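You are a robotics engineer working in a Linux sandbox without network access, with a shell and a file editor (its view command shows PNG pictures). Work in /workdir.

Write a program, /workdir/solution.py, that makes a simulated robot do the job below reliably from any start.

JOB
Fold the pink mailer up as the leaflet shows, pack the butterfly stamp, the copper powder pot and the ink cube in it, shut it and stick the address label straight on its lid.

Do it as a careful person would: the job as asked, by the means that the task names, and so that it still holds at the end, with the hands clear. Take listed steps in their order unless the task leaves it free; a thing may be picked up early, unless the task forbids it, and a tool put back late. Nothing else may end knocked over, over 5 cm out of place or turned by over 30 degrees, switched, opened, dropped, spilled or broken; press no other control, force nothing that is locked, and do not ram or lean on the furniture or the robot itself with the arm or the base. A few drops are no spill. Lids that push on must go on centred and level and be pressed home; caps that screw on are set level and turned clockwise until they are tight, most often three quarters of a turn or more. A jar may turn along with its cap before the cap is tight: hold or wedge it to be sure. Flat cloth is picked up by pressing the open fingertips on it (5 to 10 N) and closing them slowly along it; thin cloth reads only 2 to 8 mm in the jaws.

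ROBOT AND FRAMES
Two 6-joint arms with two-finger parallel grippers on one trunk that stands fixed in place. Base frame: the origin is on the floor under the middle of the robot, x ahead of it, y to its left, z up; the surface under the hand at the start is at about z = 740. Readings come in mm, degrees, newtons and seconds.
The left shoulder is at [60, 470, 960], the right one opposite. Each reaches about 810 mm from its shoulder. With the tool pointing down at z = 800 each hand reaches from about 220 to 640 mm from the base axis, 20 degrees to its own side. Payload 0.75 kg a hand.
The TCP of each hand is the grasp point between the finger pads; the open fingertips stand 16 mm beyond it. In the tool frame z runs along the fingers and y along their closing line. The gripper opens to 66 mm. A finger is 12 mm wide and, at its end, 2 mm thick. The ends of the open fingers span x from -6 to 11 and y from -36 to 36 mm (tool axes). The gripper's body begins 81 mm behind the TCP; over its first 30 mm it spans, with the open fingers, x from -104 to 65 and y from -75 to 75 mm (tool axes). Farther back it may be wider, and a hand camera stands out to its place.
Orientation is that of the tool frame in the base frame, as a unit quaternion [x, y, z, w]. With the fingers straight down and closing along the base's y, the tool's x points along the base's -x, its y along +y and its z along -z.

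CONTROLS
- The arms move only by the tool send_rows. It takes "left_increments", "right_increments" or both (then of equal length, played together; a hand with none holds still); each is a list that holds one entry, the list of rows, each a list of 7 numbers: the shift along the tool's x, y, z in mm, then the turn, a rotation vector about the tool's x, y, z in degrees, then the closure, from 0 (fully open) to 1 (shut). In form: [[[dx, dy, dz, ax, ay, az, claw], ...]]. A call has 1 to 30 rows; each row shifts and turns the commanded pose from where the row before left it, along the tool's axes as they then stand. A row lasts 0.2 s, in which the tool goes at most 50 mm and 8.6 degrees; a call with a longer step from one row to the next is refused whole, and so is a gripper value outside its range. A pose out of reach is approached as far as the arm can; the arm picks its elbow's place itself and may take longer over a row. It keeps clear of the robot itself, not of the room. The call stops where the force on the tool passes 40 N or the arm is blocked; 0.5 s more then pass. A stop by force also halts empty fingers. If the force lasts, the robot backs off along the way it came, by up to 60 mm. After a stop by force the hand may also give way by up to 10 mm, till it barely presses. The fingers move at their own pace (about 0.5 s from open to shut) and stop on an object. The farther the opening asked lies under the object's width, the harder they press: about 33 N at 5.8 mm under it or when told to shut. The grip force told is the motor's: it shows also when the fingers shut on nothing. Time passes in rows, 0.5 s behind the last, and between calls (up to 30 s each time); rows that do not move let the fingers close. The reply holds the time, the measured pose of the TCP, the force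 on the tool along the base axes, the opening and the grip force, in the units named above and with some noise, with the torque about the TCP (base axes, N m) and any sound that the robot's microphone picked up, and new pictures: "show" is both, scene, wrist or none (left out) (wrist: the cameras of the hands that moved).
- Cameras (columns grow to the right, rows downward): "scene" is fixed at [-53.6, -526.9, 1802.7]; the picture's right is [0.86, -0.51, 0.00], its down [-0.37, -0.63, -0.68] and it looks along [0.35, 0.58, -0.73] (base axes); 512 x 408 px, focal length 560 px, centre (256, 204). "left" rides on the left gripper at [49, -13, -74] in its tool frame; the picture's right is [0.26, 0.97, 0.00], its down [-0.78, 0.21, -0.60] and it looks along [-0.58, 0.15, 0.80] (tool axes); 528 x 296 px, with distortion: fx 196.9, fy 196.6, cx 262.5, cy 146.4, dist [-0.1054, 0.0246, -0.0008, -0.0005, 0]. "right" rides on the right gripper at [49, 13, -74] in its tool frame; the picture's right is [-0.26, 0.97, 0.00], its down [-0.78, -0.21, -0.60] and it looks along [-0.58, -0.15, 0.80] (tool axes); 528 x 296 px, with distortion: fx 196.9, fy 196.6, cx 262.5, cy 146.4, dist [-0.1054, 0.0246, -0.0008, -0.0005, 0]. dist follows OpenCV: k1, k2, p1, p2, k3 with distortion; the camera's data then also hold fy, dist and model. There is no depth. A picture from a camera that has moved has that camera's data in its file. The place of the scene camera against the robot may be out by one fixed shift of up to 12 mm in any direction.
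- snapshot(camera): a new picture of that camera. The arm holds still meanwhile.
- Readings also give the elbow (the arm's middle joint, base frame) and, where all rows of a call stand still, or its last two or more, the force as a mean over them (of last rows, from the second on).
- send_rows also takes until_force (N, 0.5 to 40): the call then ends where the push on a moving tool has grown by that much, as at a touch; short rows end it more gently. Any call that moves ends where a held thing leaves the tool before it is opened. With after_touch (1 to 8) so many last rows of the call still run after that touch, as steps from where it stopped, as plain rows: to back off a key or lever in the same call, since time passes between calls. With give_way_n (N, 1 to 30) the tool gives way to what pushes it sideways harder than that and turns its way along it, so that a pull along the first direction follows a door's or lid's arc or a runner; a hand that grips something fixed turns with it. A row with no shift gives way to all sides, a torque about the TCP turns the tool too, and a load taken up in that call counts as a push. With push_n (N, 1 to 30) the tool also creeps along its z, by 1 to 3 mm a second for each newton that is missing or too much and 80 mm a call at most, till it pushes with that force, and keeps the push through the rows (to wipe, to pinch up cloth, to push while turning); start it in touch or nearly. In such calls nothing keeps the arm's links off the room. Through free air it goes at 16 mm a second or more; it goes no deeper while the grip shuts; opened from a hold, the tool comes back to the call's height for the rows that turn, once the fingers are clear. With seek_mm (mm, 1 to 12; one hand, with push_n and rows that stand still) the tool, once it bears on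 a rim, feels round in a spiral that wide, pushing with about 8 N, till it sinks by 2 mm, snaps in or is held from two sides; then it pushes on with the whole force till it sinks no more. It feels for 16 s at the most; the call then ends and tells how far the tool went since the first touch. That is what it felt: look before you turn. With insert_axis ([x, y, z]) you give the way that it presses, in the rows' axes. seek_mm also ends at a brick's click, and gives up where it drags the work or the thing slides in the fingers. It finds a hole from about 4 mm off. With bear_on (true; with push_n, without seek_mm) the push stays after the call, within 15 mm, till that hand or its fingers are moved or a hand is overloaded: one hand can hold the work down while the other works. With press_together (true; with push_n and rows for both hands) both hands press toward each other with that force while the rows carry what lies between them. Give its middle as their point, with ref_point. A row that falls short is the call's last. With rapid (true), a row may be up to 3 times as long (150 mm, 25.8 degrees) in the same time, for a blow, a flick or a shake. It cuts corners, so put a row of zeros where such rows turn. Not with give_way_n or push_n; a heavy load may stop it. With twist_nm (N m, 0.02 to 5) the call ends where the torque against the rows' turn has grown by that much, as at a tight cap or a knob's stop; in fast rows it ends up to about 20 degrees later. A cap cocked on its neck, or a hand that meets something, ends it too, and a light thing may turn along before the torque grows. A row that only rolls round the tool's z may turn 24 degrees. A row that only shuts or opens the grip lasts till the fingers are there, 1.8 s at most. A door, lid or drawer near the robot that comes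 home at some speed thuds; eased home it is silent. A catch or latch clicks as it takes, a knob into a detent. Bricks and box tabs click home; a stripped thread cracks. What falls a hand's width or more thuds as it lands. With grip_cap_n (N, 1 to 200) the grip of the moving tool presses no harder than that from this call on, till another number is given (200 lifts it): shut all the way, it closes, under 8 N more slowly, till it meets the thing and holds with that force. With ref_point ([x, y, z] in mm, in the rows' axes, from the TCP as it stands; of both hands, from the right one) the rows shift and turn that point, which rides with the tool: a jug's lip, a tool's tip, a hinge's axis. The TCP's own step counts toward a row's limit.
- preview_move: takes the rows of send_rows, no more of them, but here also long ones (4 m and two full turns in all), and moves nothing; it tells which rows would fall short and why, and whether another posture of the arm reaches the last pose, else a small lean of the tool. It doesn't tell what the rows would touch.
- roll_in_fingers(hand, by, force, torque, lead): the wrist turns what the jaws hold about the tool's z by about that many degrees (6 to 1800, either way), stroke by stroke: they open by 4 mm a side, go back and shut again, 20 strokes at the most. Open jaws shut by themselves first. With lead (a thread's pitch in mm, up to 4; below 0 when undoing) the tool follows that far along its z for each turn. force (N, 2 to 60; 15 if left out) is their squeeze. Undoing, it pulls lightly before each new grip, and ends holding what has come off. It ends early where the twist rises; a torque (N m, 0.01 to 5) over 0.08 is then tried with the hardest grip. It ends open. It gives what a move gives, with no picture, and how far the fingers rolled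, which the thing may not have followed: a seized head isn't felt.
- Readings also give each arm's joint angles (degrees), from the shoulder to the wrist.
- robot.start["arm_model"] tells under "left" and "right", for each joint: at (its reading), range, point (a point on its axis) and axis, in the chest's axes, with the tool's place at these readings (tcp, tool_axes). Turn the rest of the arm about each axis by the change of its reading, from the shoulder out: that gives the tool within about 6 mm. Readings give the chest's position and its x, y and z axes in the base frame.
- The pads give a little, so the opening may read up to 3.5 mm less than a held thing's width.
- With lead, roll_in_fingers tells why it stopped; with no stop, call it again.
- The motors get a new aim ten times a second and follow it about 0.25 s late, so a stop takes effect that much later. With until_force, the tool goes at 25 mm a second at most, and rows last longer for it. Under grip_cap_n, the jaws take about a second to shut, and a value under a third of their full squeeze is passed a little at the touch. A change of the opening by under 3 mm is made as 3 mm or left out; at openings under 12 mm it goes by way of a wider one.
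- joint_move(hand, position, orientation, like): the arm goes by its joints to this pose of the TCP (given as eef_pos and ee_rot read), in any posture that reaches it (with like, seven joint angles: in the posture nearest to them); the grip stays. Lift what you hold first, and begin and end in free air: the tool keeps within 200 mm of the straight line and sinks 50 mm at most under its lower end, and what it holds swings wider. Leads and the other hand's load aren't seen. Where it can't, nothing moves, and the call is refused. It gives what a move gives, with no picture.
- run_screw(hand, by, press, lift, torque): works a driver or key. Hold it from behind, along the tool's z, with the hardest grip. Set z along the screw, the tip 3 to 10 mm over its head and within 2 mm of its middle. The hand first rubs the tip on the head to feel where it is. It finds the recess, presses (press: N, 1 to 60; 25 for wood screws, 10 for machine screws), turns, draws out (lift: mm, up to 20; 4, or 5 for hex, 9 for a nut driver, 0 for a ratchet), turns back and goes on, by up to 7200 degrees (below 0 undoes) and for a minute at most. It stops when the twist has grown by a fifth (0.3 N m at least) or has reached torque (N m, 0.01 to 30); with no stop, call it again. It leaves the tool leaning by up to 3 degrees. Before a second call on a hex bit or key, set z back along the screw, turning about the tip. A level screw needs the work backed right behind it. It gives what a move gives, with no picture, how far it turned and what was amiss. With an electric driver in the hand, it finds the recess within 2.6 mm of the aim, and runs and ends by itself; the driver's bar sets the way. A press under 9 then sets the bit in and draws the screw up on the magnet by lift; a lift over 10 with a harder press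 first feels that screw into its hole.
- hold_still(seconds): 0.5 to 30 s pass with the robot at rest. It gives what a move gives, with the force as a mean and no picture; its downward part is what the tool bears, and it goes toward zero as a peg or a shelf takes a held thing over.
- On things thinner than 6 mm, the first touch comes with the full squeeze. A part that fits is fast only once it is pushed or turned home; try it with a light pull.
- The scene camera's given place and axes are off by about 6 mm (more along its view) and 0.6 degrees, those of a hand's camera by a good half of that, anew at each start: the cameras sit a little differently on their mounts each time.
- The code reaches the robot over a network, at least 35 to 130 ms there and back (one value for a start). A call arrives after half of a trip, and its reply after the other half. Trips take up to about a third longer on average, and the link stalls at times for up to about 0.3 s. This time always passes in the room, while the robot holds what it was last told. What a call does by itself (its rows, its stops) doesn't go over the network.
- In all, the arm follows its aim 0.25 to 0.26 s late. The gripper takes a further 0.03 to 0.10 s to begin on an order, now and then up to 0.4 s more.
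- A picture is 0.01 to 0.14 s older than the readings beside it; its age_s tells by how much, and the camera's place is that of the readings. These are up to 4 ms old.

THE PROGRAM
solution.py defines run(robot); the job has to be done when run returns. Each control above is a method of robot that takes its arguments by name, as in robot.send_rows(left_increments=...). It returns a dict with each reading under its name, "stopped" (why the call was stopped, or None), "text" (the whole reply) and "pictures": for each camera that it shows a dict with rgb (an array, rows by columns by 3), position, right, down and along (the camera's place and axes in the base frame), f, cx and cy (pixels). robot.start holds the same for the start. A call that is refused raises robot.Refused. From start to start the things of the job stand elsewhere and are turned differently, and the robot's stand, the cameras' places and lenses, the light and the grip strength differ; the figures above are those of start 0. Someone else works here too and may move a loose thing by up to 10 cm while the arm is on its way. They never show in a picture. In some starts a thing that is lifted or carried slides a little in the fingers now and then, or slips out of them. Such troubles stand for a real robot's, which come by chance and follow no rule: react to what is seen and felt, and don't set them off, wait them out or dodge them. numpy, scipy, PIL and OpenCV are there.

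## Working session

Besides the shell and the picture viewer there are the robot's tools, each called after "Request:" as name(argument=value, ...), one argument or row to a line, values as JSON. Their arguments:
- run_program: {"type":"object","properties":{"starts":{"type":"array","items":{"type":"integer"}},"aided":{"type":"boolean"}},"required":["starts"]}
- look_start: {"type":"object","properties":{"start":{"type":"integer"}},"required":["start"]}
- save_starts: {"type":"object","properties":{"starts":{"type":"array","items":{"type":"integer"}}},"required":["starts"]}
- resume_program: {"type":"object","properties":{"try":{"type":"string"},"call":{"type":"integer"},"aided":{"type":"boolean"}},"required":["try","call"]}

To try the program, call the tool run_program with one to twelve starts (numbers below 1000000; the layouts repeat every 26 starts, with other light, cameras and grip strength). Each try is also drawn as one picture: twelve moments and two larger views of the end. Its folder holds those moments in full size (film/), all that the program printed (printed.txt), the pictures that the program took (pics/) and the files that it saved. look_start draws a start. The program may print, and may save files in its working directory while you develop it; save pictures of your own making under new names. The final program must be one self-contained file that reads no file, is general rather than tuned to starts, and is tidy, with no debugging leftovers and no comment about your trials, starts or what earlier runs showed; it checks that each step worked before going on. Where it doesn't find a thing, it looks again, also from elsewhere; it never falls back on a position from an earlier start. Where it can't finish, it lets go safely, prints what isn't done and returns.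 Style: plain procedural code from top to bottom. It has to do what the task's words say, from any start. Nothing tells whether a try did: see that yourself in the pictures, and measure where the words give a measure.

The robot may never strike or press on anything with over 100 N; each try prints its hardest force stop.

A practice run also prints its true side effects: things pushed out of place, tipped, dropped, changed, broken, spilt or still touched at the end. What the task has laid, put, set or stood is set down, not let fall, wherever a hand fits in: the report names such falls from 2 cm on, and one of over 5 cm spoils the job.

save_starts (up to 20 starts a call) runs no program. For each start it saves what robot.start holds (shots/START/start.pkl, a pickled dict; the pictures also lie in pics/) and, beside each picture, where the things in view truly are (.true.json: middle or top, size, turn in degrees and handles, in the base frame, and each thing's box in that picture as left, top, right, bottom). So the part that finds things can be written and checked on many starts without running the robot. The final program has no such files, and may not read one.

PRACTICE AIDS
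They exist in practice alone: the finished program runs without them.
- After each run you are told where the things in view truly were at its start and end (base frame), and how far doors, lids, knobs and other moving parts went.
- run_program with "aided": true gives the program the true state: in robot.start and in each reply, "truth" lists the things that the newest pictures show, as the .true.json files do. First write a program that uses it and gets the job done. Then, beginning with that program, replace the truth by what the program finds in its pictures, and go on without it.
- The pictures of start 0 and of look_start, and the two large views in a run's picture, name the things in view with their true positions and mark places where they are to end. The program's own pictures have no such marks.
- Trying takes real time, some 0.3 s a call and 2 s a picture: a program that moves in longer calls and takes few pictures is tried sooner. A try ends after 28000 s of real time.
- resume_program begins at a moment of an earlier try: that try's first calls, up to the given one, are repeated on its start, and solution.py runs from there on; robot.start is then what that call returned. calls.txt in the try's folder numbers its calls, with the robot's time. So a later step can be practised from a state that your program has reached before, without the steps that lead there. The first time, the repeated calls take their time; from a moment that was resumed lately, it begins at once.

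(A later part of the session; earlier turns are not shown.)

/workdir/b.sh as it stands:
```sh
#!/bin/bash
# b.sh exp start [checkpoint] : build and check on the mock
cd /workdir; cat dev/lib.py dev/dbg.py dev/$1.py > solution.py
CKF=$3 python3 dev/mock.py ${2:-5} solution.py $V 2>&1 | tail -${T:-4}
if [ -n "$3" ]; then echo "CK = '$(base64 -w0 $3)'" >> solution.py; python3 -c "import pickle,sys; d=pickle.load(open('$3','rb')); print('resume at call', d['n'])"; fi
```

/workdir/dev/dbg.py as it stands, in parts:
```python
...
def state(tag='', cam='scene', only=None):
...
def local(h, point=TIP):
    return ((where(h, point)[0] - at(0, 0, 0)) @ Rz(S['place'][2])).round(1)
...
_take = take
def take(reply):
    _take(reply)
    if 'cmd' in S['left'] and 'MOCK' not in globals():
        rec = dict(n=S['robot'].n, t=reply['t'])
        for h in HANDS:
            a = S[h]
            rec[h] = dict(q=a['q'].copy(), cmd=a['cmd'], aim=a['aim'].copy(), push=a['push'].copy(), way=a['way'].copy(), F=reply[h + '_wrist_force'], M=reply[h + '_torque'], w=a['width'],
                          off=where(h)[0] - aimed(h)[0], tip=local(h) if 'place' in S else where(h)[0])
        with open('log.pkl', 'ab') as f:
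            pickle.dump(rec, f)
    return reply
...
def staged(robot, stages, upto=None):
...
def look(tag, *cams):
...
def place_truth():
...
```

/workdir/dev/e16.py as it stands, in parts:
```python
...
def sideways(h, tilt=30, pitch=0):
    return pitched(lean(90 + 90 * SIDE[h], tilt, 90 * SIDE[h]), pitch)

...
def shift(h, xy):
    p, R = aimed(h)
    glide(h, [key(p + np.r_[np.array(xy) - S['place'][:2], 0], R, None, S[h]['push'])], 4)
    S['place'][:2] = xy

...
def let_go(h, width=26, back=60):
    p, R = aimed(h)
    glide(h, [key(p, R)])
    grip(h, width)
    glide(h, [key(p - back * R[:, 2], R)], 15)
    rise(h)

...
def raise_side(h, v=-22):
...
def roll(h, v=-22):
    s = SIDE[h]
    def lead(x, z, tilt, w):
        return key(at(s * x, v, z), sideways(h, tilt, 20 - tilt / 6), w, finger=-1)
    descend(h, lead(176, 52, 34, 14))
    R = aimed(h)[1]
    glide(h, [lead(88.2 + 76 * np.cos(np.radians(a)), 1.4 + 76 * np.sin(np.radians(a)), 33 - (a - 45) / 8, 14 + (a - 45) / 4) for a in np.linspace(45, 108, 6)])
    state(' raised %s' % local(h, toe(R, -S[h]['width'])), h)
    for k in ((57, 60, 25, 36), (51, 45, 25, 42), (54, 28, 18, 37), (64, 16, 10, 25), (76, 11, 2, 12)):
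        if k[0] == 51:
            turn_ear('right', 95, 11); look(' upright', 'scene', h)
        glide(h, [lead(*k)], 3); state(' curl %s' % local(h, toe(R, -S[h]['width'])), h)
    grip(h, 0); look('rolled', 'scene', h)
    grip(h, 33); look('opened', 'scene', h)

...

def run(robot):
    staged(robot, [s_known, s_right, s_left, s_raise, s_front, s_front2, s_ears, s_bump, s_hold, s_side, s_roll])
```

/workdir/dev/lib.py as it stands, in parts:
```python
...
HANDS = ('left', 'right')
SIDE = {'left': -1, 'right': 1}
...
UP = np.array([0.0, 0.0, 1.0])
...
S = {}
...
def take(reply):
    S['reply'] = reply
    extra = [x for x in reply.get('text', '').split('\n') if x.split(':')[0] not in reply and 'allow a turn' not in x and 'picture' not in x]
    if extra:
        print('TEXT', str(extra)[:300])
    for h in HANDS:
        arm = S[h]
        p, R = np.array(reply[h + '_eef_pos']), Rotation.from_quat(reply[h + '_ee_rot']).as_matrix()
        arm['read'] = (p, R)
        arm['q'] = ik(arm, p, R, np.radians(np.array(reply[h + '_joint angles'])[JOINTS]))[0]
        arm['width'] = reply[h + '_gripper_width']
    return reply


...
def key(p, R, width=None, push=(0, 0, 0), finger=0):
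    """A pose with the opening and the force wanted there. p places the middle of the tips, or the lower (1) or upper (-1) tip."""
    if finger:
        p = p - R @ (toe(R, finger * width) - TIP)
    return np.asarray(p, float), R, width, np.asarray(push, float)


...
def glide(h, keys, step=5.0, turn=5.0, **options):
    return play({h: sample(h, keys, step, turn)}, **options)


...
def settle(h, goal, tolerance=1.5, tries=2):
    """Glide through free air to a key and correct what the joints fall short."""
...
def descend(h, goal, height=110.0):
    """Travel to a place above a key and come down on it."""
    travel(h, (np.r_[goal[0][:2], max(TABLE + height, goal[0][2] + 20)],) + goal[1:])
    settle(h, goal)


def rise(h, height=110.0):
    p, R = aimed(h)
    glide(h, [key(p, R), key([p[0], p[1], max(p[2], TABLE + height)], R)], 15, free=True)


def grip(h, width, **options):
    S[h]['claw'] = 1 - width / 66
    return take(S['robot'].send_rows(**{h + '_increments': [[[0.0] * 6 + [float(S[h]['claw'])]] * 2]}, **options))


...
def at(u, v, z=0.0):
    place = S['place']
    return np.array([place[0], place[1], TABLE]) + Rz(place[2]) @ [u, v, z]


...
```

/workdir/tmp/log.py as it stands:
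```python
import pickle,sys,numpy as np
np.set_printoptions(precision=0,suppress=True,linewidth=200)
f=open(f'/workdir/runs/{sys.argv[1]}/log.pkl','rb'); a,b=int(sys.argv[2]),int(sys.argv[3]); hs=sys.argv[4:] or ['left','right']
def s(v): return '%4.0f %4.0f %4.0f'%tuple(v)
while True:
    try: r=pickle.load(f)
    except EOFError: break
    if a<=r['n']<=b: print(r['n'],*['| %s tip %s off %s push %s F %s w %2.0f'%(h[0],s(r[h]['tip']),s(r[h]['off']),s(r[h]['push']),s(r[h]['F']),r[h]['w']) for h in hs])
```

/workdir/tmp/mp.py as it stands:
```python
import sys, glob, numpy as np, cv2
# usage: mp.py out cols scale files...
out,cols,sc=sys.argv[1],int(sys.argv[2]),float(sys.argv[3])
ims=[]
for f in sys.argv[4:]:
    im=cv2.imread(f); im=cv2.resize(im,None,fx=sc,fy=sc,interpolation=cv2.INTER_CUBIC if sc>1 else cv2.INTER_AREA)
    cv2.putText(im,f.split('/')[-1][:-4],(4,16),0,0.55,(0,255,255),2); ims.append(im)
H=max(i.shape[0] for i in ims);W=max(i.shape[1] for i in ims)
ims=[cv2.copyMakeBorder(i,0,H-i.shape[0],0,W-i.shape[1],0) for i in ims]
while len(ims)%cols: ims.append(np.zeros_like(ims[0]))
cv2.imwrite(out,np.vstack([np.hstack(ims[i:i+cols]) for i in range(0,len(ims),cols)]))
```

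View /workdir/tmp/m.png

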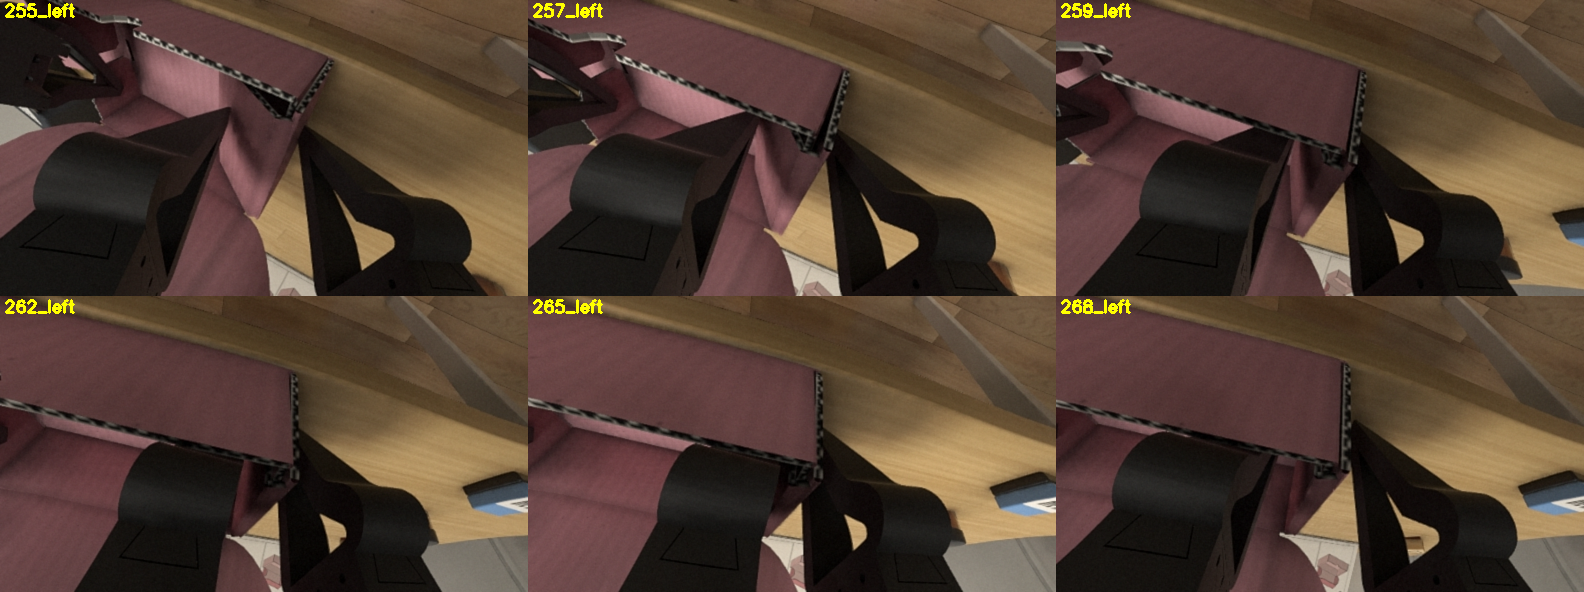

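```bash
cd /workdir
python3 - <<'E'
s=open('dev/lib.py').read()
a=s.index("    extra = [x for x in reply.get"); b=s.index("    for h in HANDS:\n        arm = S[h]\n        p, R = np.array(reply")
s=s[:a]+s[b:]
open('dev/lib.py','w').write(s)
s=open('dev/dbg.py').read()
s=s.replace("    _take(reply)\n","""    _take(reply)
    extra = [x for x in reply.get('text', '').split('\\n') if not re.match(r'(left|right)[_ ]|t:|chest|truth|stopped', x) and 'picture' not in x]
    if extra:
        print('TEXT', str(extra)[:200])
""")
open('dev/dbg.py','w').write(s)
s=open('dev/e16.py').read()
s=s.replace("""        if k[0] == 51:
            turn_ear""","""        if k[0] == 51 and h == 'left':
            turn_ear""")
s=s.replace("""def run(robot):
    staged(robot, [s_known, s_right, s_left, s_raise, s_front, s_front2, s_ears, s_bump, s_hold, s_side, s_roll])""","""def wall_key(h, v, z=30, width=None, down=0, tilt=0, pitch=19):
    return key(at(SIDE[h] * 85, v, z), sideways(h, tilt, pitch), width, -down * UP)

def s_swap():
    let_go('right'); S['fold'].update({'back': 88, 'left outer': 90, 'left top': 90, 'left inner': 90}); look('let go', 'scene', 'left', 'right'); place_truth()
    settle('left', wall_key('left', -14, 26, 24)); grip('left', 0)
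    glide('left', [wall_key('left', -14, 26, 0, 8)], 3); shift('left', (360, 30)); look('held', 'scene', 'left', 'right'); place_truth()

def s_side2():
    raise_side('right'); look(None, 'scene', 'right'); place_truth()

def s_roll2():
    roll('right')
    rise('right'); let_go('left'); look('tray', 'scene', 'left', 'right')

def run(robot):
    staged(robot, [s_known, s_right, s_left, s_raise, s_front, s_front2, s_ears, s_bump, s_hold, s_side, s_roll, s_swap, s_side2, s_roll2])""")
open('dev/e16.py','w').write(s)
E
T=40 ./b.sh e16 5 runs/046_start5/ck_s_side.pkl
```

```text
CLOSE 4 left {'left inner': 0} ['roll', 's_roll']
CLOSE 6 right {'right front ear': 2} ['turn_ear', 'roll', 's_roll']
CLOSE 7 left {'left wing': 2} ['roll', 's_roll']
CLOSE 8 left {'left wing': -3} ['roll', 's_roll']
CLOSE 9 left {'front': -3, 'lid': 0, 'tuck': 3, 'left wing': -3} ['roll', 's_roll']
CLOSE 10 left {'front': -4, 'lid': 0, 'tuck': 2, 'left front ear': -4, 'left wing': -1} ['roll', 's_roll']
CLOSE 11 left {'front': -3, 'lid': 1, 'tuck': 2, 'left front ear': -9, 'left wing': 2} ['grip', 'roll', 's_roll']
CLOSE 12 left {'front': -4, 'lid': 1, 'tuck': 2, 'left wing': 2} ['grip', 'roll', 's_roll']
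CLOSE 13 right {'front': 2, 'right front ear': -4} ['let_go', 's_swap']
CLOSE 15 right {'platform': -14} ['let_go', 's_swap']
CLOSE 16 right {'platform': -14} ['rise', 'let_go', 's_swap']
CLOSE 33 right {'front': 0} ['roll', 's_roll2']
CLOSE 34 right {'front': -3, 'right front ear': -2} ['roll', 's_roll2']
CLOSE 35 right {'front': -3, 'right front ear': -8} ['grip', 'roll', 's_roll2']
CLOSE 36 right {'front': -3} ['grip', 'roll', 's_roll2']
calls 41 pics 36 t 467
resume at call 206
```

```bash
cd /workdir && sed -i "s/let_go('right'); S\['fold'\].update({'back': 88/let_go('right', 22, 12); S['fold'].update({'back': 88/" dev/e16.py && T=12 ./b.sh e16 5 runs/046_start5/ck_s_side.pkl
```

```text
CLOSE 7 left {'left wing': 2} ['roll', 's_roll']
CLOSE 8 left {'left wing': -3} ['roll', 's_roll']
CLOSE 9 left {'front': -3, 'lid': 0, 'tuck': 3, 'left wing': -3} ['roll', 's_roll']
CLOSE 10 left {'front': -4, 'lid': 0, 'tuck': 2, 'left front ear': -4, 'left wing': -1} ['roll', 's_roll']
CLOSE 11 left {'front': -3, 'lid': 1, 'tuck': 2, 'left front ear': -9, 'left wing': 2} ['grip', 'roll', 's_roll']
CLOSE 12 left {'front': -4, 'lid': 1, 'tuck': 2, 'left wing': 2} ['grip', 'roll', 's_roll']
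CLOSE 13 right {'front': 2, 'right front ear': -4} ['let_go', 's_swap']
CLOSE 33 right {'front': 0} ['roll', 's_roll2']
CLOSE 34 right {'front': -3, 'right front ear': -2} ['roll', 's_roll2']
CLOSE 35 right {'front': -3, 'right front ear': -8} ['grip', 'roll', 's_roll2']
CLOSE 36 right {'front': -3} ['grip', 'roll', 's_roll2']
calls 41 pics 36 t 466
resume at call 206
```

Request:
resume_program(
  try="046_start5",
  call=206,
  aided=true,
)

```text
start 5: the program ran to its end; ended at 485 s after 85 calls; force stops 0; side effects: none; picture: runs/047_start5/film.png
truly, at the start (base frame, mm): pink mailer middle [389.0, 17.0, 741.0], turned -90.0 degrees; butterfly stamp middle [602.0, 315.0, 752.0], turned -46.0 degrees; pink mailer inside top [393.0, 17.0, 743.0], turned -90.0 degrees; copper powder pot middle [434.0, 269.0, 758.0], turned 44.0 degrees; ink cube middle [339.0, 267.0, 750.0], turned 86.0 degrees; address label middle [443.0, -284.0, 815.0], turned -119.0 degrees; pink mailer left inner wall middle [388.0, 190.0, 741.0], turned to 0.0 degrees (shut 90.0, open 0.0); pink mailer left wall top middle [388.0, 161.0, 741.0], turned to -0.0 degrees (shut 90.0, open 0.0); pink mailer left outer wall middle [388.0, 132.0, 741.0], turned to -0.0 degrees (shut 90.0, open 0.0); pink mailer left back ear middle [465.0, 124.0, 741.0], turned to 0.0 degrees (shut 90.0, open 0.0); pink mailer left front ear middle [312.0, 123.0, 741.0], turned to -0.0 degrees (shut 90.0, open 0.0); pink mailer front wall middle [311.0, 16.0, 741.0], turned to 0.0 degrees (shut 90.0, open 0.0); pink mailer right front ear middle [313.0, -91.0, 741.0], turned to -0.0 degrees (shut 90.0, open 0.0); pink mailer left lid wing middle [543.0, 114.0, 741.0], turned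 to 0.0 degrees (shut 90.0, open 0.0); pink mailer right outer wall middle [390.0, -98.0, 741.0], turned to -0.0 degrees (shut 90.0, open 0.0); pink mailer right wall top middle [390.0, -128.0, 741.0], turned to -0.0 degrees (shut 90.0, open 0.0)
truly, at the end (base frame, mm): pink mailer middle [358.0, 31.0, 741.0], turned -88.0 degrees; butterfly stamp middle [602.0, 315.0, 752.0], turned -46.0 degrees; pink mailer inside top [362.0, 31.0, 743.0], turned -88.0 degrees; copper powder pot middle [434.0, 269.0, 758.0], turned 44.0 degrees; ink cube middle [339.0, 267.0, 750.0], turned 86.0 degrees; address label middle [443.0, -284.0, 815.0], turned -119.0 degrees; pink mailer right inner wall middle [361.0, -66.0, 800.0], turned to 60.2 degrees (shut 90.0, open 0.0); pink mailer right front ear middle [328.0, -57.0, 770.0], turned to 86.5 degrees (shut 90.0, open 0.0); pink mailer right wall top middle [362.0, -90.0, 787.0], turned to 44.2 degrees (shut 90.0, open 0.0); pink mailer left wall top middle [356.0, 116.0, 795.0], turned to 74.3 degrees (shut 90.0, open 0.0); pink mailer right outer wall middle [362.0, -74.0, 762.0], turned to 51.6 degrees (shut 90.0, open 0.0); pink mailer left front ear middle [323.0, 115.0, 770.0], turned to 89.4 degrees (shut 90.0, open 0.0); pink mailer right back ear middle [394.0, -54.0, 770.0], turned to 87.3 degrees (shut 90.0, open 0.0); pink mailer right lid wing middle [428.0, -63.0, 844.0], turned to 0.0 degrees (shut 90.0, open 0.0); pink mailer left inner wall middle [356.0, 112.0, 771.0], turned to 104.7 degrees (shut 90.0, open 0.0); pink mailer left lid wing middle [422.0, 129.0, 844.0], turned to 0.0 degrees (shut 90.0, open 0.0)
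truly, parts that move: pink mailer left inner wall turns from 90 (shut) to 0 (open) degrees: 0 at the start, 0 to 105.3 on the way, 104.7 at the end; pink mailer left wall top turns from 90 (shut) to 0 (open) degrees: -0 at the start, -0 to 95.4 on the way, 74.3 at the end; pink mailer left outer wall turns from 90 (shut) to 0 (open) degrees: -0 at the start, -0 to 91.6 on the way, 89.6 at the end; pink mailer left back ear turns from 90 (shut) to 0 (open) degrees: 0 at the start, 0 to 96.5 on the way, 89.4 at the end; pink mailer left front ear turns from 90 (shut) to 0 (open) degrees: -0 at the start, -0 to 108.3 on the way, 89.4 at the end; pink mailer front wall turns from 90 (shut) to 0 (open) degrees: 0 at the start, 0 to 92.7 on the way, 81.8 at the end; pink mailer right front ear turns from 90 (shut) to 0 (open) degrees: -0 at the start, -0 to 106.5 on the way, 86.5 at the end; pink mailer left lid wing turns from 90 (shut) to 0 (open) degrees: 0 at the start, 0 to 0 on the way, 0 at the end
manded pose is now the measured one
[404s]  curl [-76.5 -26.2   7.4] [356.0, -25.0, 742.0] y-89.0 t0 Lfe=89 Rbe=89 Lout=90 Lin=103 Ltop=76 Rout=1 Rfe=87 Lbe=90 Rtop=1
[406s] rolled [356.0, -26.0, 742.0] y-89.0 t0 Rbe=89 Lfe=89 Lout=90 Lin=104 Ltop=77 Rout=1 Rfe=87 Lbe=90 Rtop=1
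[408s] opened [356.0, -26.0, 742.0] y-88.0 t0 Rbe=89 Lfe=90 Lout=90 Lin=102 Ltop=77 Rout=1 Rfe=87 Lbe=90 Rtop=1
== s_roll done, call 231
[414s] let go [359.0, -21.0, 741.0] y-87.0 t0 Lfe=89 Lin=102 Lout=90 Ltop=77 Lbe=90 F=82 lid=-1 Rbe=91 B=82 Rfe=87
[424s] held [355.0, 28.0, 742.0] y-88.0 t0 Lin=103 Ltop=77 Lout=90 Lfe=89 Lbe=89 F=82 B=82 Rbe=91 Rfe=87
== s_swap done, call 247
[442s]  raising [165.4 -22.9  38.7] [355.0, 31.0, 742.0] y-88.0 t0 Lin=103 Ltop=77 Lout=90 Lfe=89 Rin=34 Lbe=89 Rtop=6 Rfe=87 Rout=12 Rbe=91
[446s]  raising [ 92.7 -21.5  85.6] [356.0, 32.0, 741.0] y-88.0 t0 Lin=104 Ltop=77 Lout=90 Lfe=89 Rin=36 Lbe=89 Rtop=8 Rfe=87 Rout=71
[451s]  left [356.0, 32.0, 742.0] y-87.0 t0 Lin=104 Ltop=77 Lout=90 Lfe=89 Lbe=89 F=82 Rin=22 B=82 Rtop=1
== s_side2 done, call 260
[462s]  raised [ 66.8 -20.3  74. ] [356.0, 33.0, 741.0] y-87.0 t0 Lin=104 Ltop=77 Lout=90 Lfe=89 Rtop=14 Rin=45 Lbe=89 Rfe=106 Rout=92 Rbe=106
[464s]  curl [ 56.3 -19.6  63. ] [356.0, 33.0, 741.0] y-87.0 t0 Lin=104 Ltop=77 Lout=90 Lfe=89 Rtop=39 Rin=48 Rfe=106 Rout=92 Lbe=89 Rbe=106
[466s]  curl [ 49.9 -19.9  48.7] [356.0, 33.0, 741.0] y-87.0 t0 Lin=104 Rtop=64 Ltop=77 Lout=90 Lfe=89 Rin=48 Rfe=104 Rout=92 Lbe=89 Rbe=103
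[468s]  curl [ 54.7 -17.3  32.2] [356.0, 34.0, 741.0] y-87.0 t0 Lin=104 Ltop=77 Lout=90 Rfe=97 Rtop=81 Lfe=89 Rin=57 Rout=91 Lbe=89 Rbe=97
STOP stopped in row 5 (right hand): the held thing left the tool; the commanded pose is now the measured one
[470s]  curl [ 64.6 -23.9   8.6] [357.0, 35.0, 742.0] y-87.0 t0 Rfe=89 Lin=104 Ltop=77 Lout=90 Lfe=89 Rout=89 Rin=84 Rtop=81 Lbe=89 Rbe=89
STOP stopped in row 4 (right hand): the held thing left the tool; the commanded pose is now the measured one
[474s]  curl [ 74.5 -21.2   8.2] [357.0, 35.0, 742.0] y-87.0 t0 Rfe=89 Lin=104 Ltop=77 Lout=90 Lfe=89 Rout=90 Rin=106 Rtop=70 Lbe=89 Rbe=89
[474s] rolled [356.0, 35.0, 742.0] y-87.0 t0 Rfe=90 Lin=104 Ltop=77 Lout=90 Lfe=89 Rout=90 Rin=110 Rtop=70 Lbe=89 Rbe=90
[476s] opened [356.0, 35.0, 742.0] y-88.0 t0 Rfe=89 Lin=104 Ltop=77 Lout=90 Rout=89 Lfe=90 Rin=101 Rtop=67 Lbe=89 Rbe=89
[485s] tray [358.0, 31.0, 741.0] y-88.0 t0 Rin=60 Rfe=86 Rtop=44 Ltop=74 Rout=52 Lfe=89 Rbe=87 Lin=105
== s_roll2 done, call 291
```

```bash
cd /workdir && grep -n TEXT runs/047_start5/printed.txt; head -12 runs/047_start5/printed.txt | cut -c1-200; P=runs/047_start5/pics; ls $P | grep png | tail -42 | tr '\n' ' '
```

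```text
[391s]  raised [-69.  -23.4  70.2] [360.0, -23.0, 741.0] y-87.0 t0 Rbe=90 Ltop=17 Lin=52 Lfe=108 Lout=92 Rfe=87 Lbe=96 Rtop=1
[393s]  curl [-57.5 -24.1  59.5] [360.0, -23.0, 741.0] y-87.0 t0 Rbe=90 Ltop=42 Lin=55 Lfe=107 Lout=92 Rfe=87 Lbe=96 Rtop=1
[395s]  upright [356.0, -24.0, 741.0] y-89.0 t0 Rbe=89 Ltop=42 Lin=55 Lfe=91 Lout=91 Rfe=87 Lbe=93 Rtop=1
[397s]  curl [-52.7 -23.8  44.6] [356.0, -24.0, 741.0] y-89.0 t0 Rbe=88 Ltop=64 Lfe=91 Lin=56 Lout=90 Rfe=87 Lbe=93 Rtop=1
[399s]  curl [-56.5 -25.   25.6] [356.0, -24.0, 741.0] y-89.0 t0 Rbe=88 Lfe=89 Lin=57 Lout=88 Ltop=87 Rfe=87 Lbe=91 Rtop=1
[401s]  curl [-65.2 -25.5  13.6] [356.0, -24.0, 741.0] y-89.0 t0 Lfe=90 Rbe=88 Lin=65 Lout=89 Ltop=95 Rout=1 Rfe=87 Lbe=89 Rtop=1
STOP stopped in row 4 (left hand): the held thing left the tool; the commanded pose is now the measured one
[404s]  curl [-76.5 -26.2   7.4] [356.0, -25.0, 742.0] y-89.0 t0 Lfe=89 Rbe=89 Lout=90 Lin=103 Ltop=76 Rout=1 Rfe=87 Lbe=90 Rtop=1
[406s] rolled [356.0, -26.0, 742.0] y-89.0 t0 Rbe=89 Lfe=89 Lout=90 Lin=104 Ltop=77 Rout=1 Rfe=87 Lbe=90 Rtop=1
[408s] opened [356.0, -26.0, 742.0] y-88.0 t0 Rbe=89 Lfe=90 Lout=90 Lin=102 Ltop=77 Rout=1 Rfe=87 Lbe=90 Rtop=1
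== s_roll done, call 231
[414s] let go [359.0, -21.0, 741.0] y-87.0 t0 Lfe=89 Lin=102 Lout=90 Ltop=77 Lbe=90 F=82 lid=-1 Rbe=91 B=82 Rfe=87
244_left.png 250_left.png 252_left.png 254_scene.png 255_left.png 257_left.png 259_left.png 261_left.png 264_left.png 266_scene.png 267_left.png 269_scene.png 270_left.png 275_scene.png 276_left.png 277_right.png 284_scene.png 285_left.png 286_right.png 293_right.png 295_right.png 298_right.png 299_scene.png 300_right.png 305_right.png 307_right.png 309_right.png 311_right.png 314_right.png 317_right.png 320_scene.png 321_right.png 323_scene.png 324_right.png 330_scene.png 331_left.png 332_right.png 
```

```bash
cd /workdir && P=runs/047_start5/pics; python3 tmp/mp.py tmp/m.png 2 1.5 $P/275_scene.png $P/330_scene.png $P/286_right.png $P/331_left.png $P/332_right.png $P/324_right.png
```

```text
(no output)
```

View /workdir/tmp/m.png

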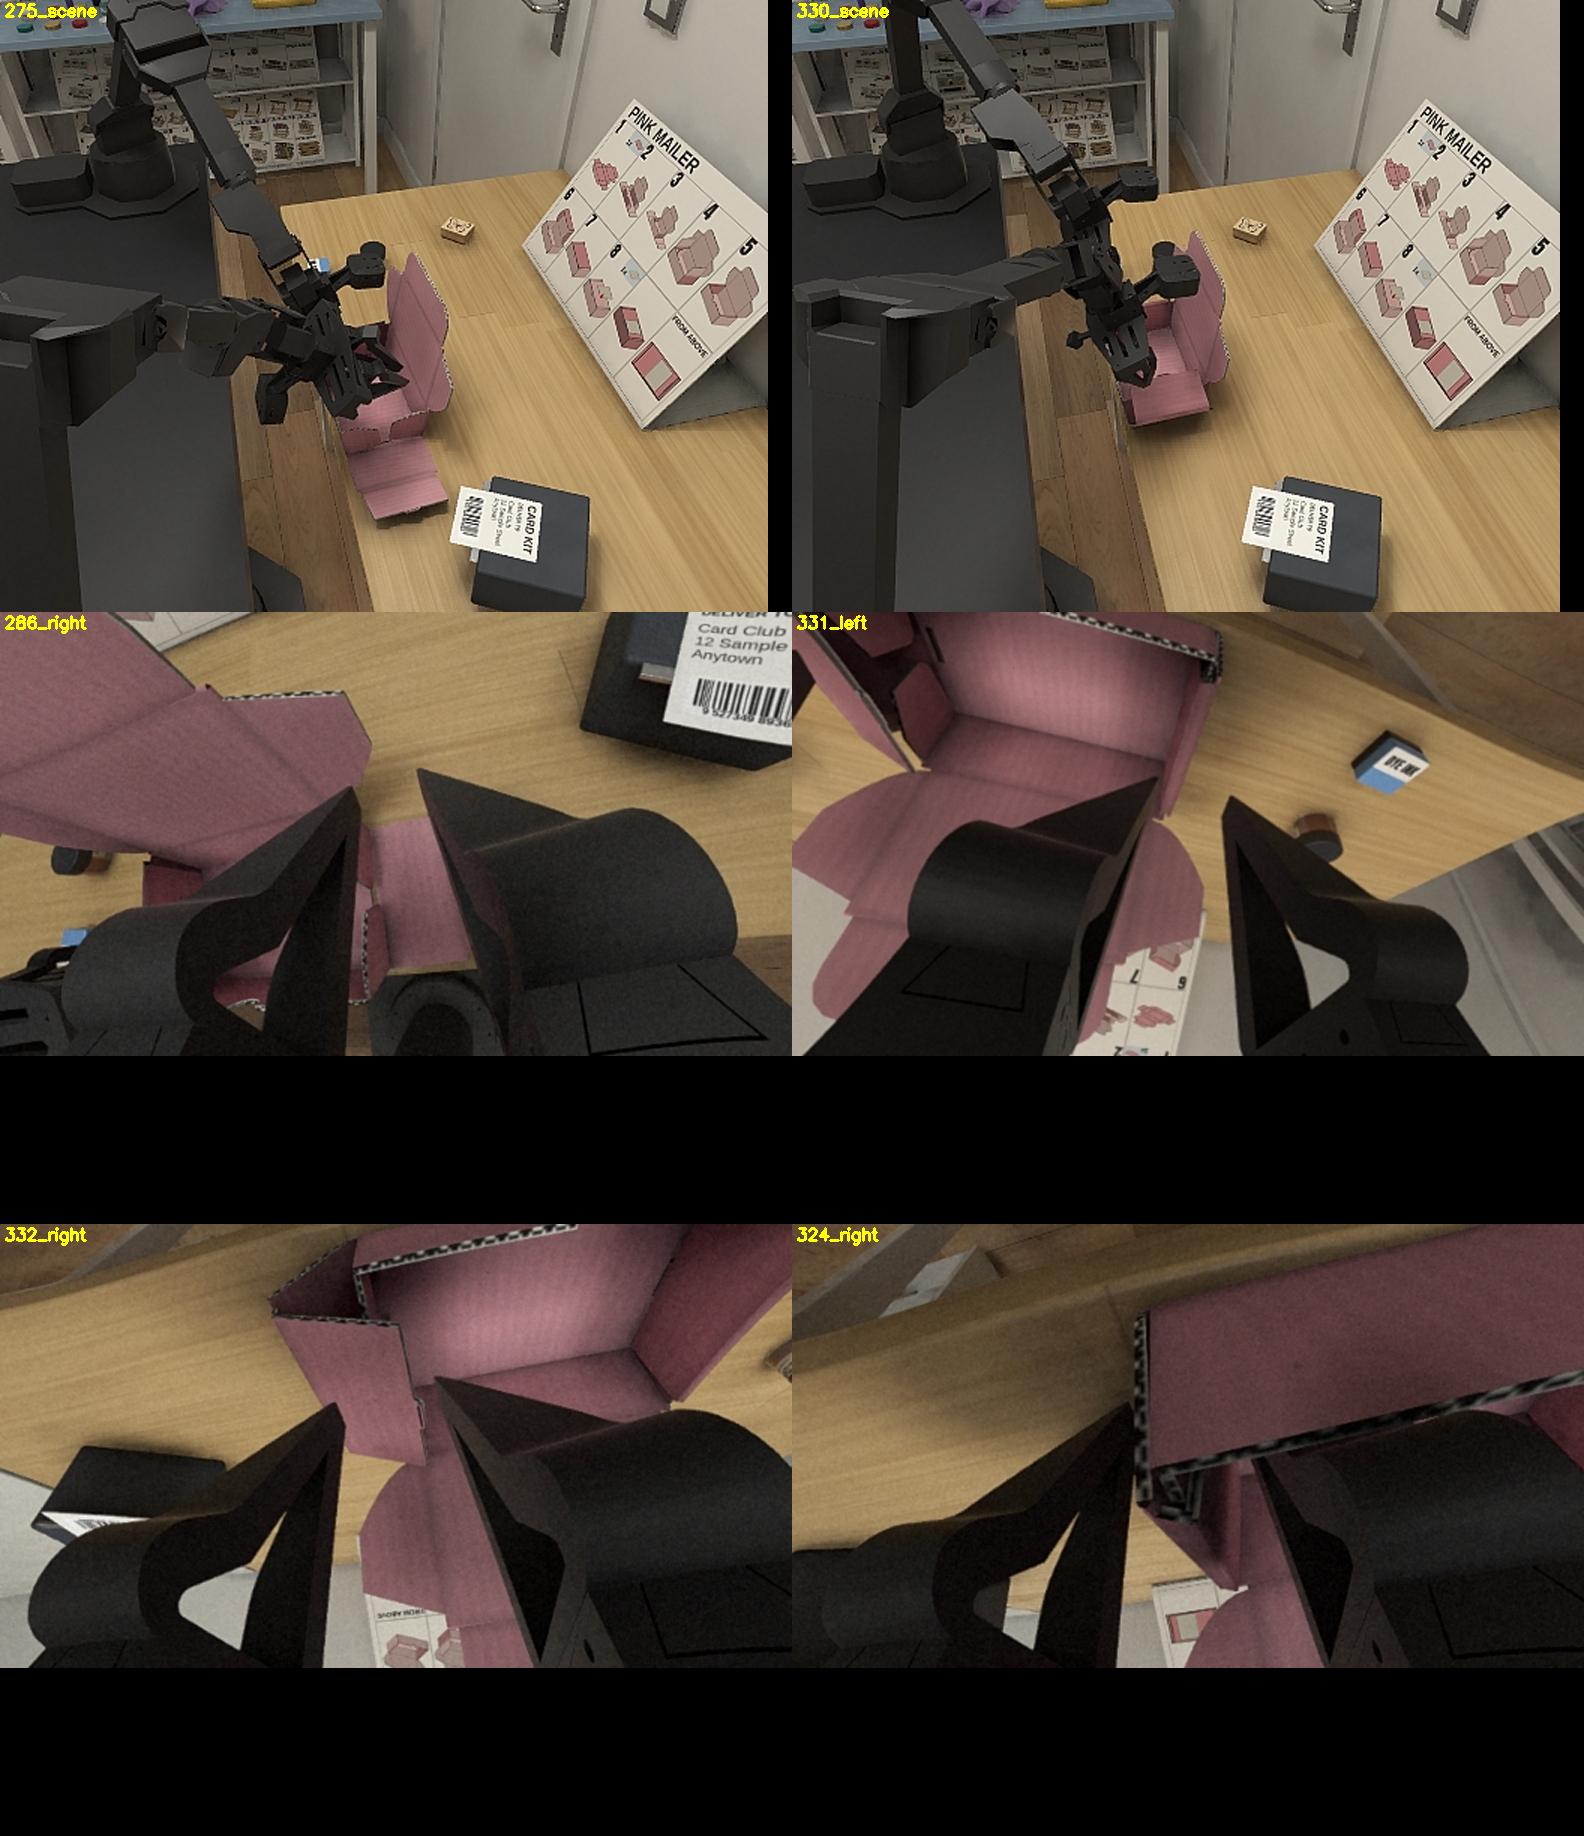

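```bash
cd /workdir
python3 - <<'E'
s=open('dev/e16.py').read()
s=s.replace("def s_swap():","""def seat(h, v=-12):
    R = sideways(h, 0, 16)
    p = at(SIDE[h] * 83.5, v, 57)
    rise(h, 75); settle(h, key(p + 12 * UP, R, 0))
    for f in (6, 13, 20, 27):
        glide(h, [key(p, R, 0, -f * UP)], 3); state(' press %d %s %s' % (f, local(h), S['reply'][h + '_wrist_force']), h)
    rise(h, 75); state(' seated', h)

def s_seat():
    seat('left')

def s_swap():""")
s=s.replace("s_roll, s_swap,","s_roll, s_seat, s_swap,")
s=s.replace("settle('left', wall_key('left', -14, 26, 24))","descend('left', wall_key('left', -14, 26, 24), 70)")
s=s.replace("""    rise('right'); let_go('left'); look('tray'""","""    seat('right'); let_go('left'); look('tray'""")
open('dev/e16.py','w').write(s)
E
T=12 ./b.sh e16 5 runs/047_start5/ck_s_roll.pkl
```

```text
CLOSE 15 left {'left front ear': 2, 'left outer': -2, 'left top': -3, 'left inner': -3} ['grip', 's_swap']
CLOSE 30 right {'front': 0} ['roll', 's_roll2']
CLOSE 31 right {'front': -3, 'right front ear': -2} ['roll', 's_roll2']
CLOSE 32 right {'front': -3, 'right front ear': -8} ['grip', 'roll', 's_roll2']
CLOSE 33 right {'front': -3} ['grip', 'roll', 's_roll2']
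CLOSE 35 right {'tuck': 1} ['settle', 'seat', 's_roll2']
CLOSE 36 right {'tuck': -4} ['seat', 's_roll2']
CLOSE 37 right {'tuck': -7} ['seat', 's_roll2']
CLOSE 38 right {'tuck': -9} ['seat', 's_roll2']
CLOSE 39 right {'tuck': -11} ['seat', 's_roll2']
CLOSE 40 right {'tuck': -1} ['rise', 'seat', 's_roll2']
calls 44 pics 34 t 497
resume at call 231
```

Request:
resume_program(
  try="047_start5",
  call=231,
  aided=true,
)

```text
start 5: the program ran to its end; ended at 513 s after 84 calls; force stops 0; side effects: kit box right inner is still touched; picture: runs/048_start5/film.png
truly, at the start (base frame, mm): pink mailer middle [389.0, 17.0, 741.0], turned -90.0 degrees; butterfly stamp middle [602.0, 315.0, 752.0], turned -46.0 degrees; pink mailer inside top [393.0, 17.0, 743.0], turned -90.0 degrees; copper powder pot middle [434.0, 269.0, 758.0], turned 44.0 degrees; ink cube middle [339.0, 267.0, 750.0], turned 86.0 degrees; address label middle [443.0, -284.0, 815.0], turned -119.0 degrees; pink mailer left inner wall middle [388.0, 190.0, 741.0], turned to 0.0 degrees (shut 90.0, open 0.0); pink mailer left wall top middle [388.0, 161.0, 741.0], turned to -0.0 degrees (shut 90.0, open 0.0); pink mailer left outer wall middle [388.0, 132.0, 741.0], turned to -0.0 degrees (shut 90.0, open 0.0); pink mailer left back ear middle [465.0, 124.0, 741.0], turned to 0.0 degrees (shut 90.0, open 0.0); pink mailer left front ear middle [312.0, 123.0, 741.0], turned to -0.0 degrees (shut 90.0, open 0.0); pink mailer front wall middle [311.0, 16.0, 741.0], turned to 0.0 degrees (shut 90.0, open 0.0); pink mailer right front ear middle [313.0, -91.0, 741.0], turned to -0.0 degrees (shut 90.0, open 0.0); pink mailer left lid wing middle [543.0, 114.0, 741.0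], turned to 0.0 degrees (shut 90.0, open 0.0); pink mailer right outer wall middle [390.0, -98.0, 741.0], turned to -0.0 degrees (shut 90.0, open 0.0); pink mailer right wall top middle [390.0, -128.0, 741.0], turned to -0.0 degrees (shut 90.0, open 0.0)
truly, at the end (base frame, mm): pink mailer middle [363.0, 29.0, 741.0], turned -89.0 degrees; butterfly stamp middle [602.0, 315.0, 752.0], turned -46.0 degrees; pink mailer inside top [367.0, 29.0, 743.0], turned -89.0 degrees; copper powder pot middle [434.0, 269.0, 758.0], turned 44.0 degrees; ink cube middle [339.0, 267.0, 750.0], turned 86.0 degrees; address label middle [443.0, -284.0, 815.0], turned -119.0 degrees; pink mailer right inner wall middle [364.0, -64.0, 803.0], turned to 37.3 degrees (shut 90.0, open 0.0); pink mailer right wall top middle [364.0, -89.0, 788.0], turned to 61.1 degrees (shut 90.0, open 0.0); pink mailer right front ear middle [334.0, -57.0, 767.0], turned to 87.1 degrees (shut 90.0, open 0.0); pink mailer right outer wall middle [364.0, -75.0, 763.0], turned to 54.2 degrees (shut 90.0, open 0.0); pink mailer right lid wing middle [417.0, -66.0, 845.0], turned to 0.0 degrees (shut 90.0, open 0.0); pink mailer right back ear middle [393.0, -55.0, 767.0], turned to 90.8 degrees (shut 90.0, open 0.0); pink mailer left wall top middle [362.0, 114.0, 795.0], turned to 82.5 degrees (shut 90.0, open 0.0); pink mailer left lid wing middle [415.0, 126.0, 845.0], turned to 0.0 degrees (shut 90.0, open 0.0); pink mailer left inner wall middle [362.0, 111.0, 770.0], turned to 96.6 degrees (shut 90.0, open 0.0); pink mailer left outer wall middle [361.0, 118.0, 768.0], turned to 89.5 degrees (shut 90.0, open 0.0)
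truly, parts that move: pink mailer left inner wall turns from 90 (shut) to 0 (open) degrees: 0 at the start, 0 to 104.5 on the way, 96.6 at the end; pink mailer left wall top turns from 90 (shut) to 0 (open) degrees: -0 at the start, -0 to 95.4 on the way, 82.5 at the end; pink mailer left outer wall turns from 90 (shut) to 0 (open) degrees: -0 at the start, -0 to 91.6 on the way, 89.5 at the end; pink mailer left back ear turns from 90 (shut) to 0 (open) degrees: 0 at the start, 0 to 96.5 on the way, 89.4 at the end; pink mailer left front ear turns from 90 (shut) to 0 (open) degrees: -0 at the start, -0 to 108.3 on the way, 89.4 at the end; pink mailer front wall turns from 90 (shut) to 0 (open) degrees: 0 at the start, 0 to 88.7 on the way, 88.7 at the end; pink mailer right front ear turns from 90 (shut) to 0 (open) degrees: -0 at the start, -0 to 90.1 on the way, 87.1 at the end; pink mailer left lid wing turns from 90 (shut) to 0 (open) degrees: 0 at the start, 0 to 0 on the way, 0 at the end
e=89 Lbe=89 Rbe=90
[441s] held [357.0, 27.0, 742.0] y-89.0 t0 Lfe=89 Lin=97 Lout=90 Ltop=84 Lbe=89 F=89 B=89 Rbe=90
== s_swap done, call 261
[458s]  raising [167.  -23.1  37.7] [357.0, 30.0, 743.0] y-89.0 t1 Lfe=90 Lin=97 Lout=90 Ltop=84 Rin=33 Lbe=90 Rtop=6 Rout=10 Rfe=87 F=89
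[463s]  raising [ 92.4 -21.1  85.7] [358.0, 31.0, 741.0] y-89.0 t0 Lfe=89 Lin=97 Lout=90 Ltop=84 Rin=35 Rtop=8 Rfe=88 F=89 Rout=72
[467s]  left [358.0, 31.0, 741.0] y-89.0 t0 Lfe=89 Lin=97 Lout=90 Ltop=84 Lbe=89 F=89 Rin=22 B=89 Rtop=1
== s_side2 done, call 274
[478s]  raised [ 66.4 -20.3  74. ] [358.0, 32.0, 741.0] y-89.0 t0 Lfe=90 Lin=97 Lout=90 Ltop=84 Rtop=16 Rin=47 Lbe=90 Rfe=90 Rout=90 Rbe=90
[480s]  curl [ 56.2 -19.9  63.6] [358.0, 32.0, 741.0] y-89.0 t0 Lfe=90 Lin=97 Lout=90 Ltop=84 Rtop=38 Rin=51 Rfe=90 Rout=90 Lbe=90 Rbe=90
[483s]  curl [ 49.3 -19.2  47.9] [359.0, 33.0, 741.0] y-89.0 t0 Lfe=90 Rtop=62 Lin=97 Lout=90 Ltop=84 Rin=52 Rfe=90 Rout=90 Lbe=90 Rbe=90
[485s]  curl [ 51.7 -19.9  31. ] [359.0, 34.0, 741.0] y-89.0 t0 Rfe=89 Lfe=90 Lin=97 Lout=90 Ltop=84 Rin=52 Rout=88 Rtop=84 Lbe=90 Rbe=90
[486s]  curl [ 62.2 -18.4  20.4] [359.0, 34.0, 741.0] y-89.0 t0 Rfe=90 Lfe=90 Lin=97 Lout=90 Ltop=84 Rout=90 Rin=58 Rtop=99 Lbe=90 Rbe=90
[488s]  curl [ 64.6 -18.2  20.2] [359.0, 34.0, 741.0] y-89.0 t0 Rfe=89 Lfe=90 Lin=97 Lout=90 Ltop=84 Rin=62 Rout=89 Rtop=98 Lbe=90 Rbe=89
[489s] rolled [359.0, 34.0, 741.0] y-89.0 t0 Rfe=89 Lfe=90 Lin=97 Lout=90 Ltop=84 Rin=62 Rout=89 Rtop=98 Lbe=90 Rbe=89
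[491s] opened [359.0, 34.0, 741.0] y-89.0 t0 Rfe=89 Lfe=90 Lin=97 Lout=90 Ltop=84 Rin=63 Rout=88 Rtop=91 Lbe=90 Rbe=89
[498s]  press 6 [ 84.5 -13.2  57.1] [-1.1, -2.5, 15.0] [359.0, 34.0, 741.0] y-89.0 t0 Lfe=90 Lin=97 Lout=90 Ltop=84 Rin=45 Rtop=75 Rfe=89 Lbe=90 Rout=48 Rbe=89
[500s]  press 13 [ 84.5 -13.2  57.1] [-0.8, -2.2, 20.8] [359.0, 34.0, 741.0] y-89.0 t0 Lfe=90 Lin=97 Lout=90 Ltop=84 Rin=45 Rtop=75 Rfe=90 Lbe=90 Rout=48 Rbe=90
[501s]  press 20 [ 84.6 -13.1  57. ] [-0.2, -1.6, 28.4] [359.0, 34.0, 741.0] y-89.0 t0 Lfe=90 Lin=97 Lout=90 Ltop=84 Rin=45 Rtop=75 Rfe=90 Lbe=90 Rout=48 Rbe=90
[503s]  press 27 [ 84.8 -13.   56.9] [0.6, -1.4, 34.4] [359.0, 34.0, 741.0] y-89.0 t0 Lfe=90 Lin=97 Lout=90 Ltop=84 Rin=45 Rtop=75 Rfe=90 Lbe=90 Rout=48 Rbe=89
[507s]  seated [359.0, 34.0, 741.0] y-89.0 t0 Lfe=90 Lin=97 Lout=90 Ltop=84 Rin=38 Lbe=90 Rtop=62 Rfe=87 Rout=52
[513s] tray [363.0, 29.0, 741.0] y-89.0 t0 Rin=37 Rtop=61 Rfe=87 Rout=54 Rbe=91 Ltop=82 Lfe=89 Lin=97 Lout=90
== s_roll2 done, call 315
```

```bash
cd /workdir && grep -n TEXT runs/048_start5/printed.txt; head -9 runs/048_start5/printed.txt | cut -c1-220; python3 tmp/log.py 048_start5 279 296 right; P=runs/048_start5/pics; ls $P | grep png | tail -22 | tr '\n' ' '
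```

```text
2:TEXT ['heard: click']
[414s]  press 6 [-85.5 -12.4  58.5] [-1.7, -2.1, 17.0] [356.0, -26.0, 742.0] y-88.0 t0 Rbe=89 Ltop=78 Lin=101 Rout=1 Lout=90 Lfe=91 Rfe=87 Lbe=90 Rtop=1
TEXT ['heard: click']
[415s]  press 13 [-85.3 -12.3  58.4] [-0.9, 2.0, 22.9] [356.0, -26.0, 742.0] y-88.0 t0 Rbe=89 Ltop=80 Lin=100 Lout=90 Rout=1 Lfe=91 Rfe=87 Lbe=90 Rtop=1
[417s]  press 20 [-85.2 -12.2  58.3] [2.5, -4.5, 31.5] [356.0, -26.0, 742.0] y-88.0 t0 Rbe=89 Ltop=81 Lin=98 Lout=90 Rout=1 Rfe=87 Lfe=90 Lbe=90 Rtop=1
[418s]  press 27 [-85.2 -12.1  58.3] [1.4, -1.8, 36.3] [356.0, -26.0, 742.0] y-88.0 t0 Rbe=89 Ltop=83 Lin=96 Lout=90 Rout=1 Rfe=87 Lfe=90 Lbe=90 Rtop=1
[422s]  seated [356.0, -26.0, 741.0] y-88.0 t0 Rbe=89 Ltop=83 Rout=1 Rfe=87 Lin=96 Lout=90 Lfe=89 Rtop=1 Lbe=89
== s_seat done, call 244
[429s] let go [362.0, -18.0, 741.0] y-88.0 t0 Ltop=83 Lin=96 Lout=90 Lfe=89 Lbe=89 Rbe=90
[441s] held [357.0, 27.0, 742.0] y-89.0 t0 Lfe=89 Lin=97 Lout=90 Ltop=84 Lbe=89 F=89 B=89 Rbe=90
280 | r tip   72  -18   56 off    2    1    4 push    0    0    0 F   -5  -10    6 w 36
282 | r tip   68  -17   39 off    3    2    3 push    0    0    0 F   -5   -9    8 w 42
284 | r tip   70  -18   25 off    2    2    3 push    0    0    0 F   -3   -9    6 w 38
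286 | r tip   74  -18   18 off    4    2    4 push    0    0    0 F   -4  -10    7 w 25
288 | r tip   76  -18   20 off    4    7    9 push    0    0    0 F   -2   -8   10 w 22
290 | r tip   76  -18   20 off    4    7    9 push    0    0    0 F   -3   -8    8 w 22
293 | r tip   76  -18   20 off    4    6    9 push    0    0    0 F   -2   -6    1 w 33
296 | r tip   82  -24   69 off   -2    0   -6 push    0    0    0 F   -0   -1   -6 w 32
312_right.png 315_right.png 316_scene.png 317_right.png 322_right.png 324_right.png 326_right.png 328_right.png 330_right.png 332_right.png 334_scene.png 335_right.png 337_scene.png 338_right.png 343_right.png 345_right.png 347_right.png 349_right.png 351_right.png 356_scene.png 357_left.png 358_right.png 
```

```bash
cd /workdir
P=runs/048_start5/pics; python3 tmp/mp.py tmp/m.png 2 1.5 $P/328_right.png $P/330_right.png $P/335_right.png $P/338_right.png
```

```text
(no output)
```

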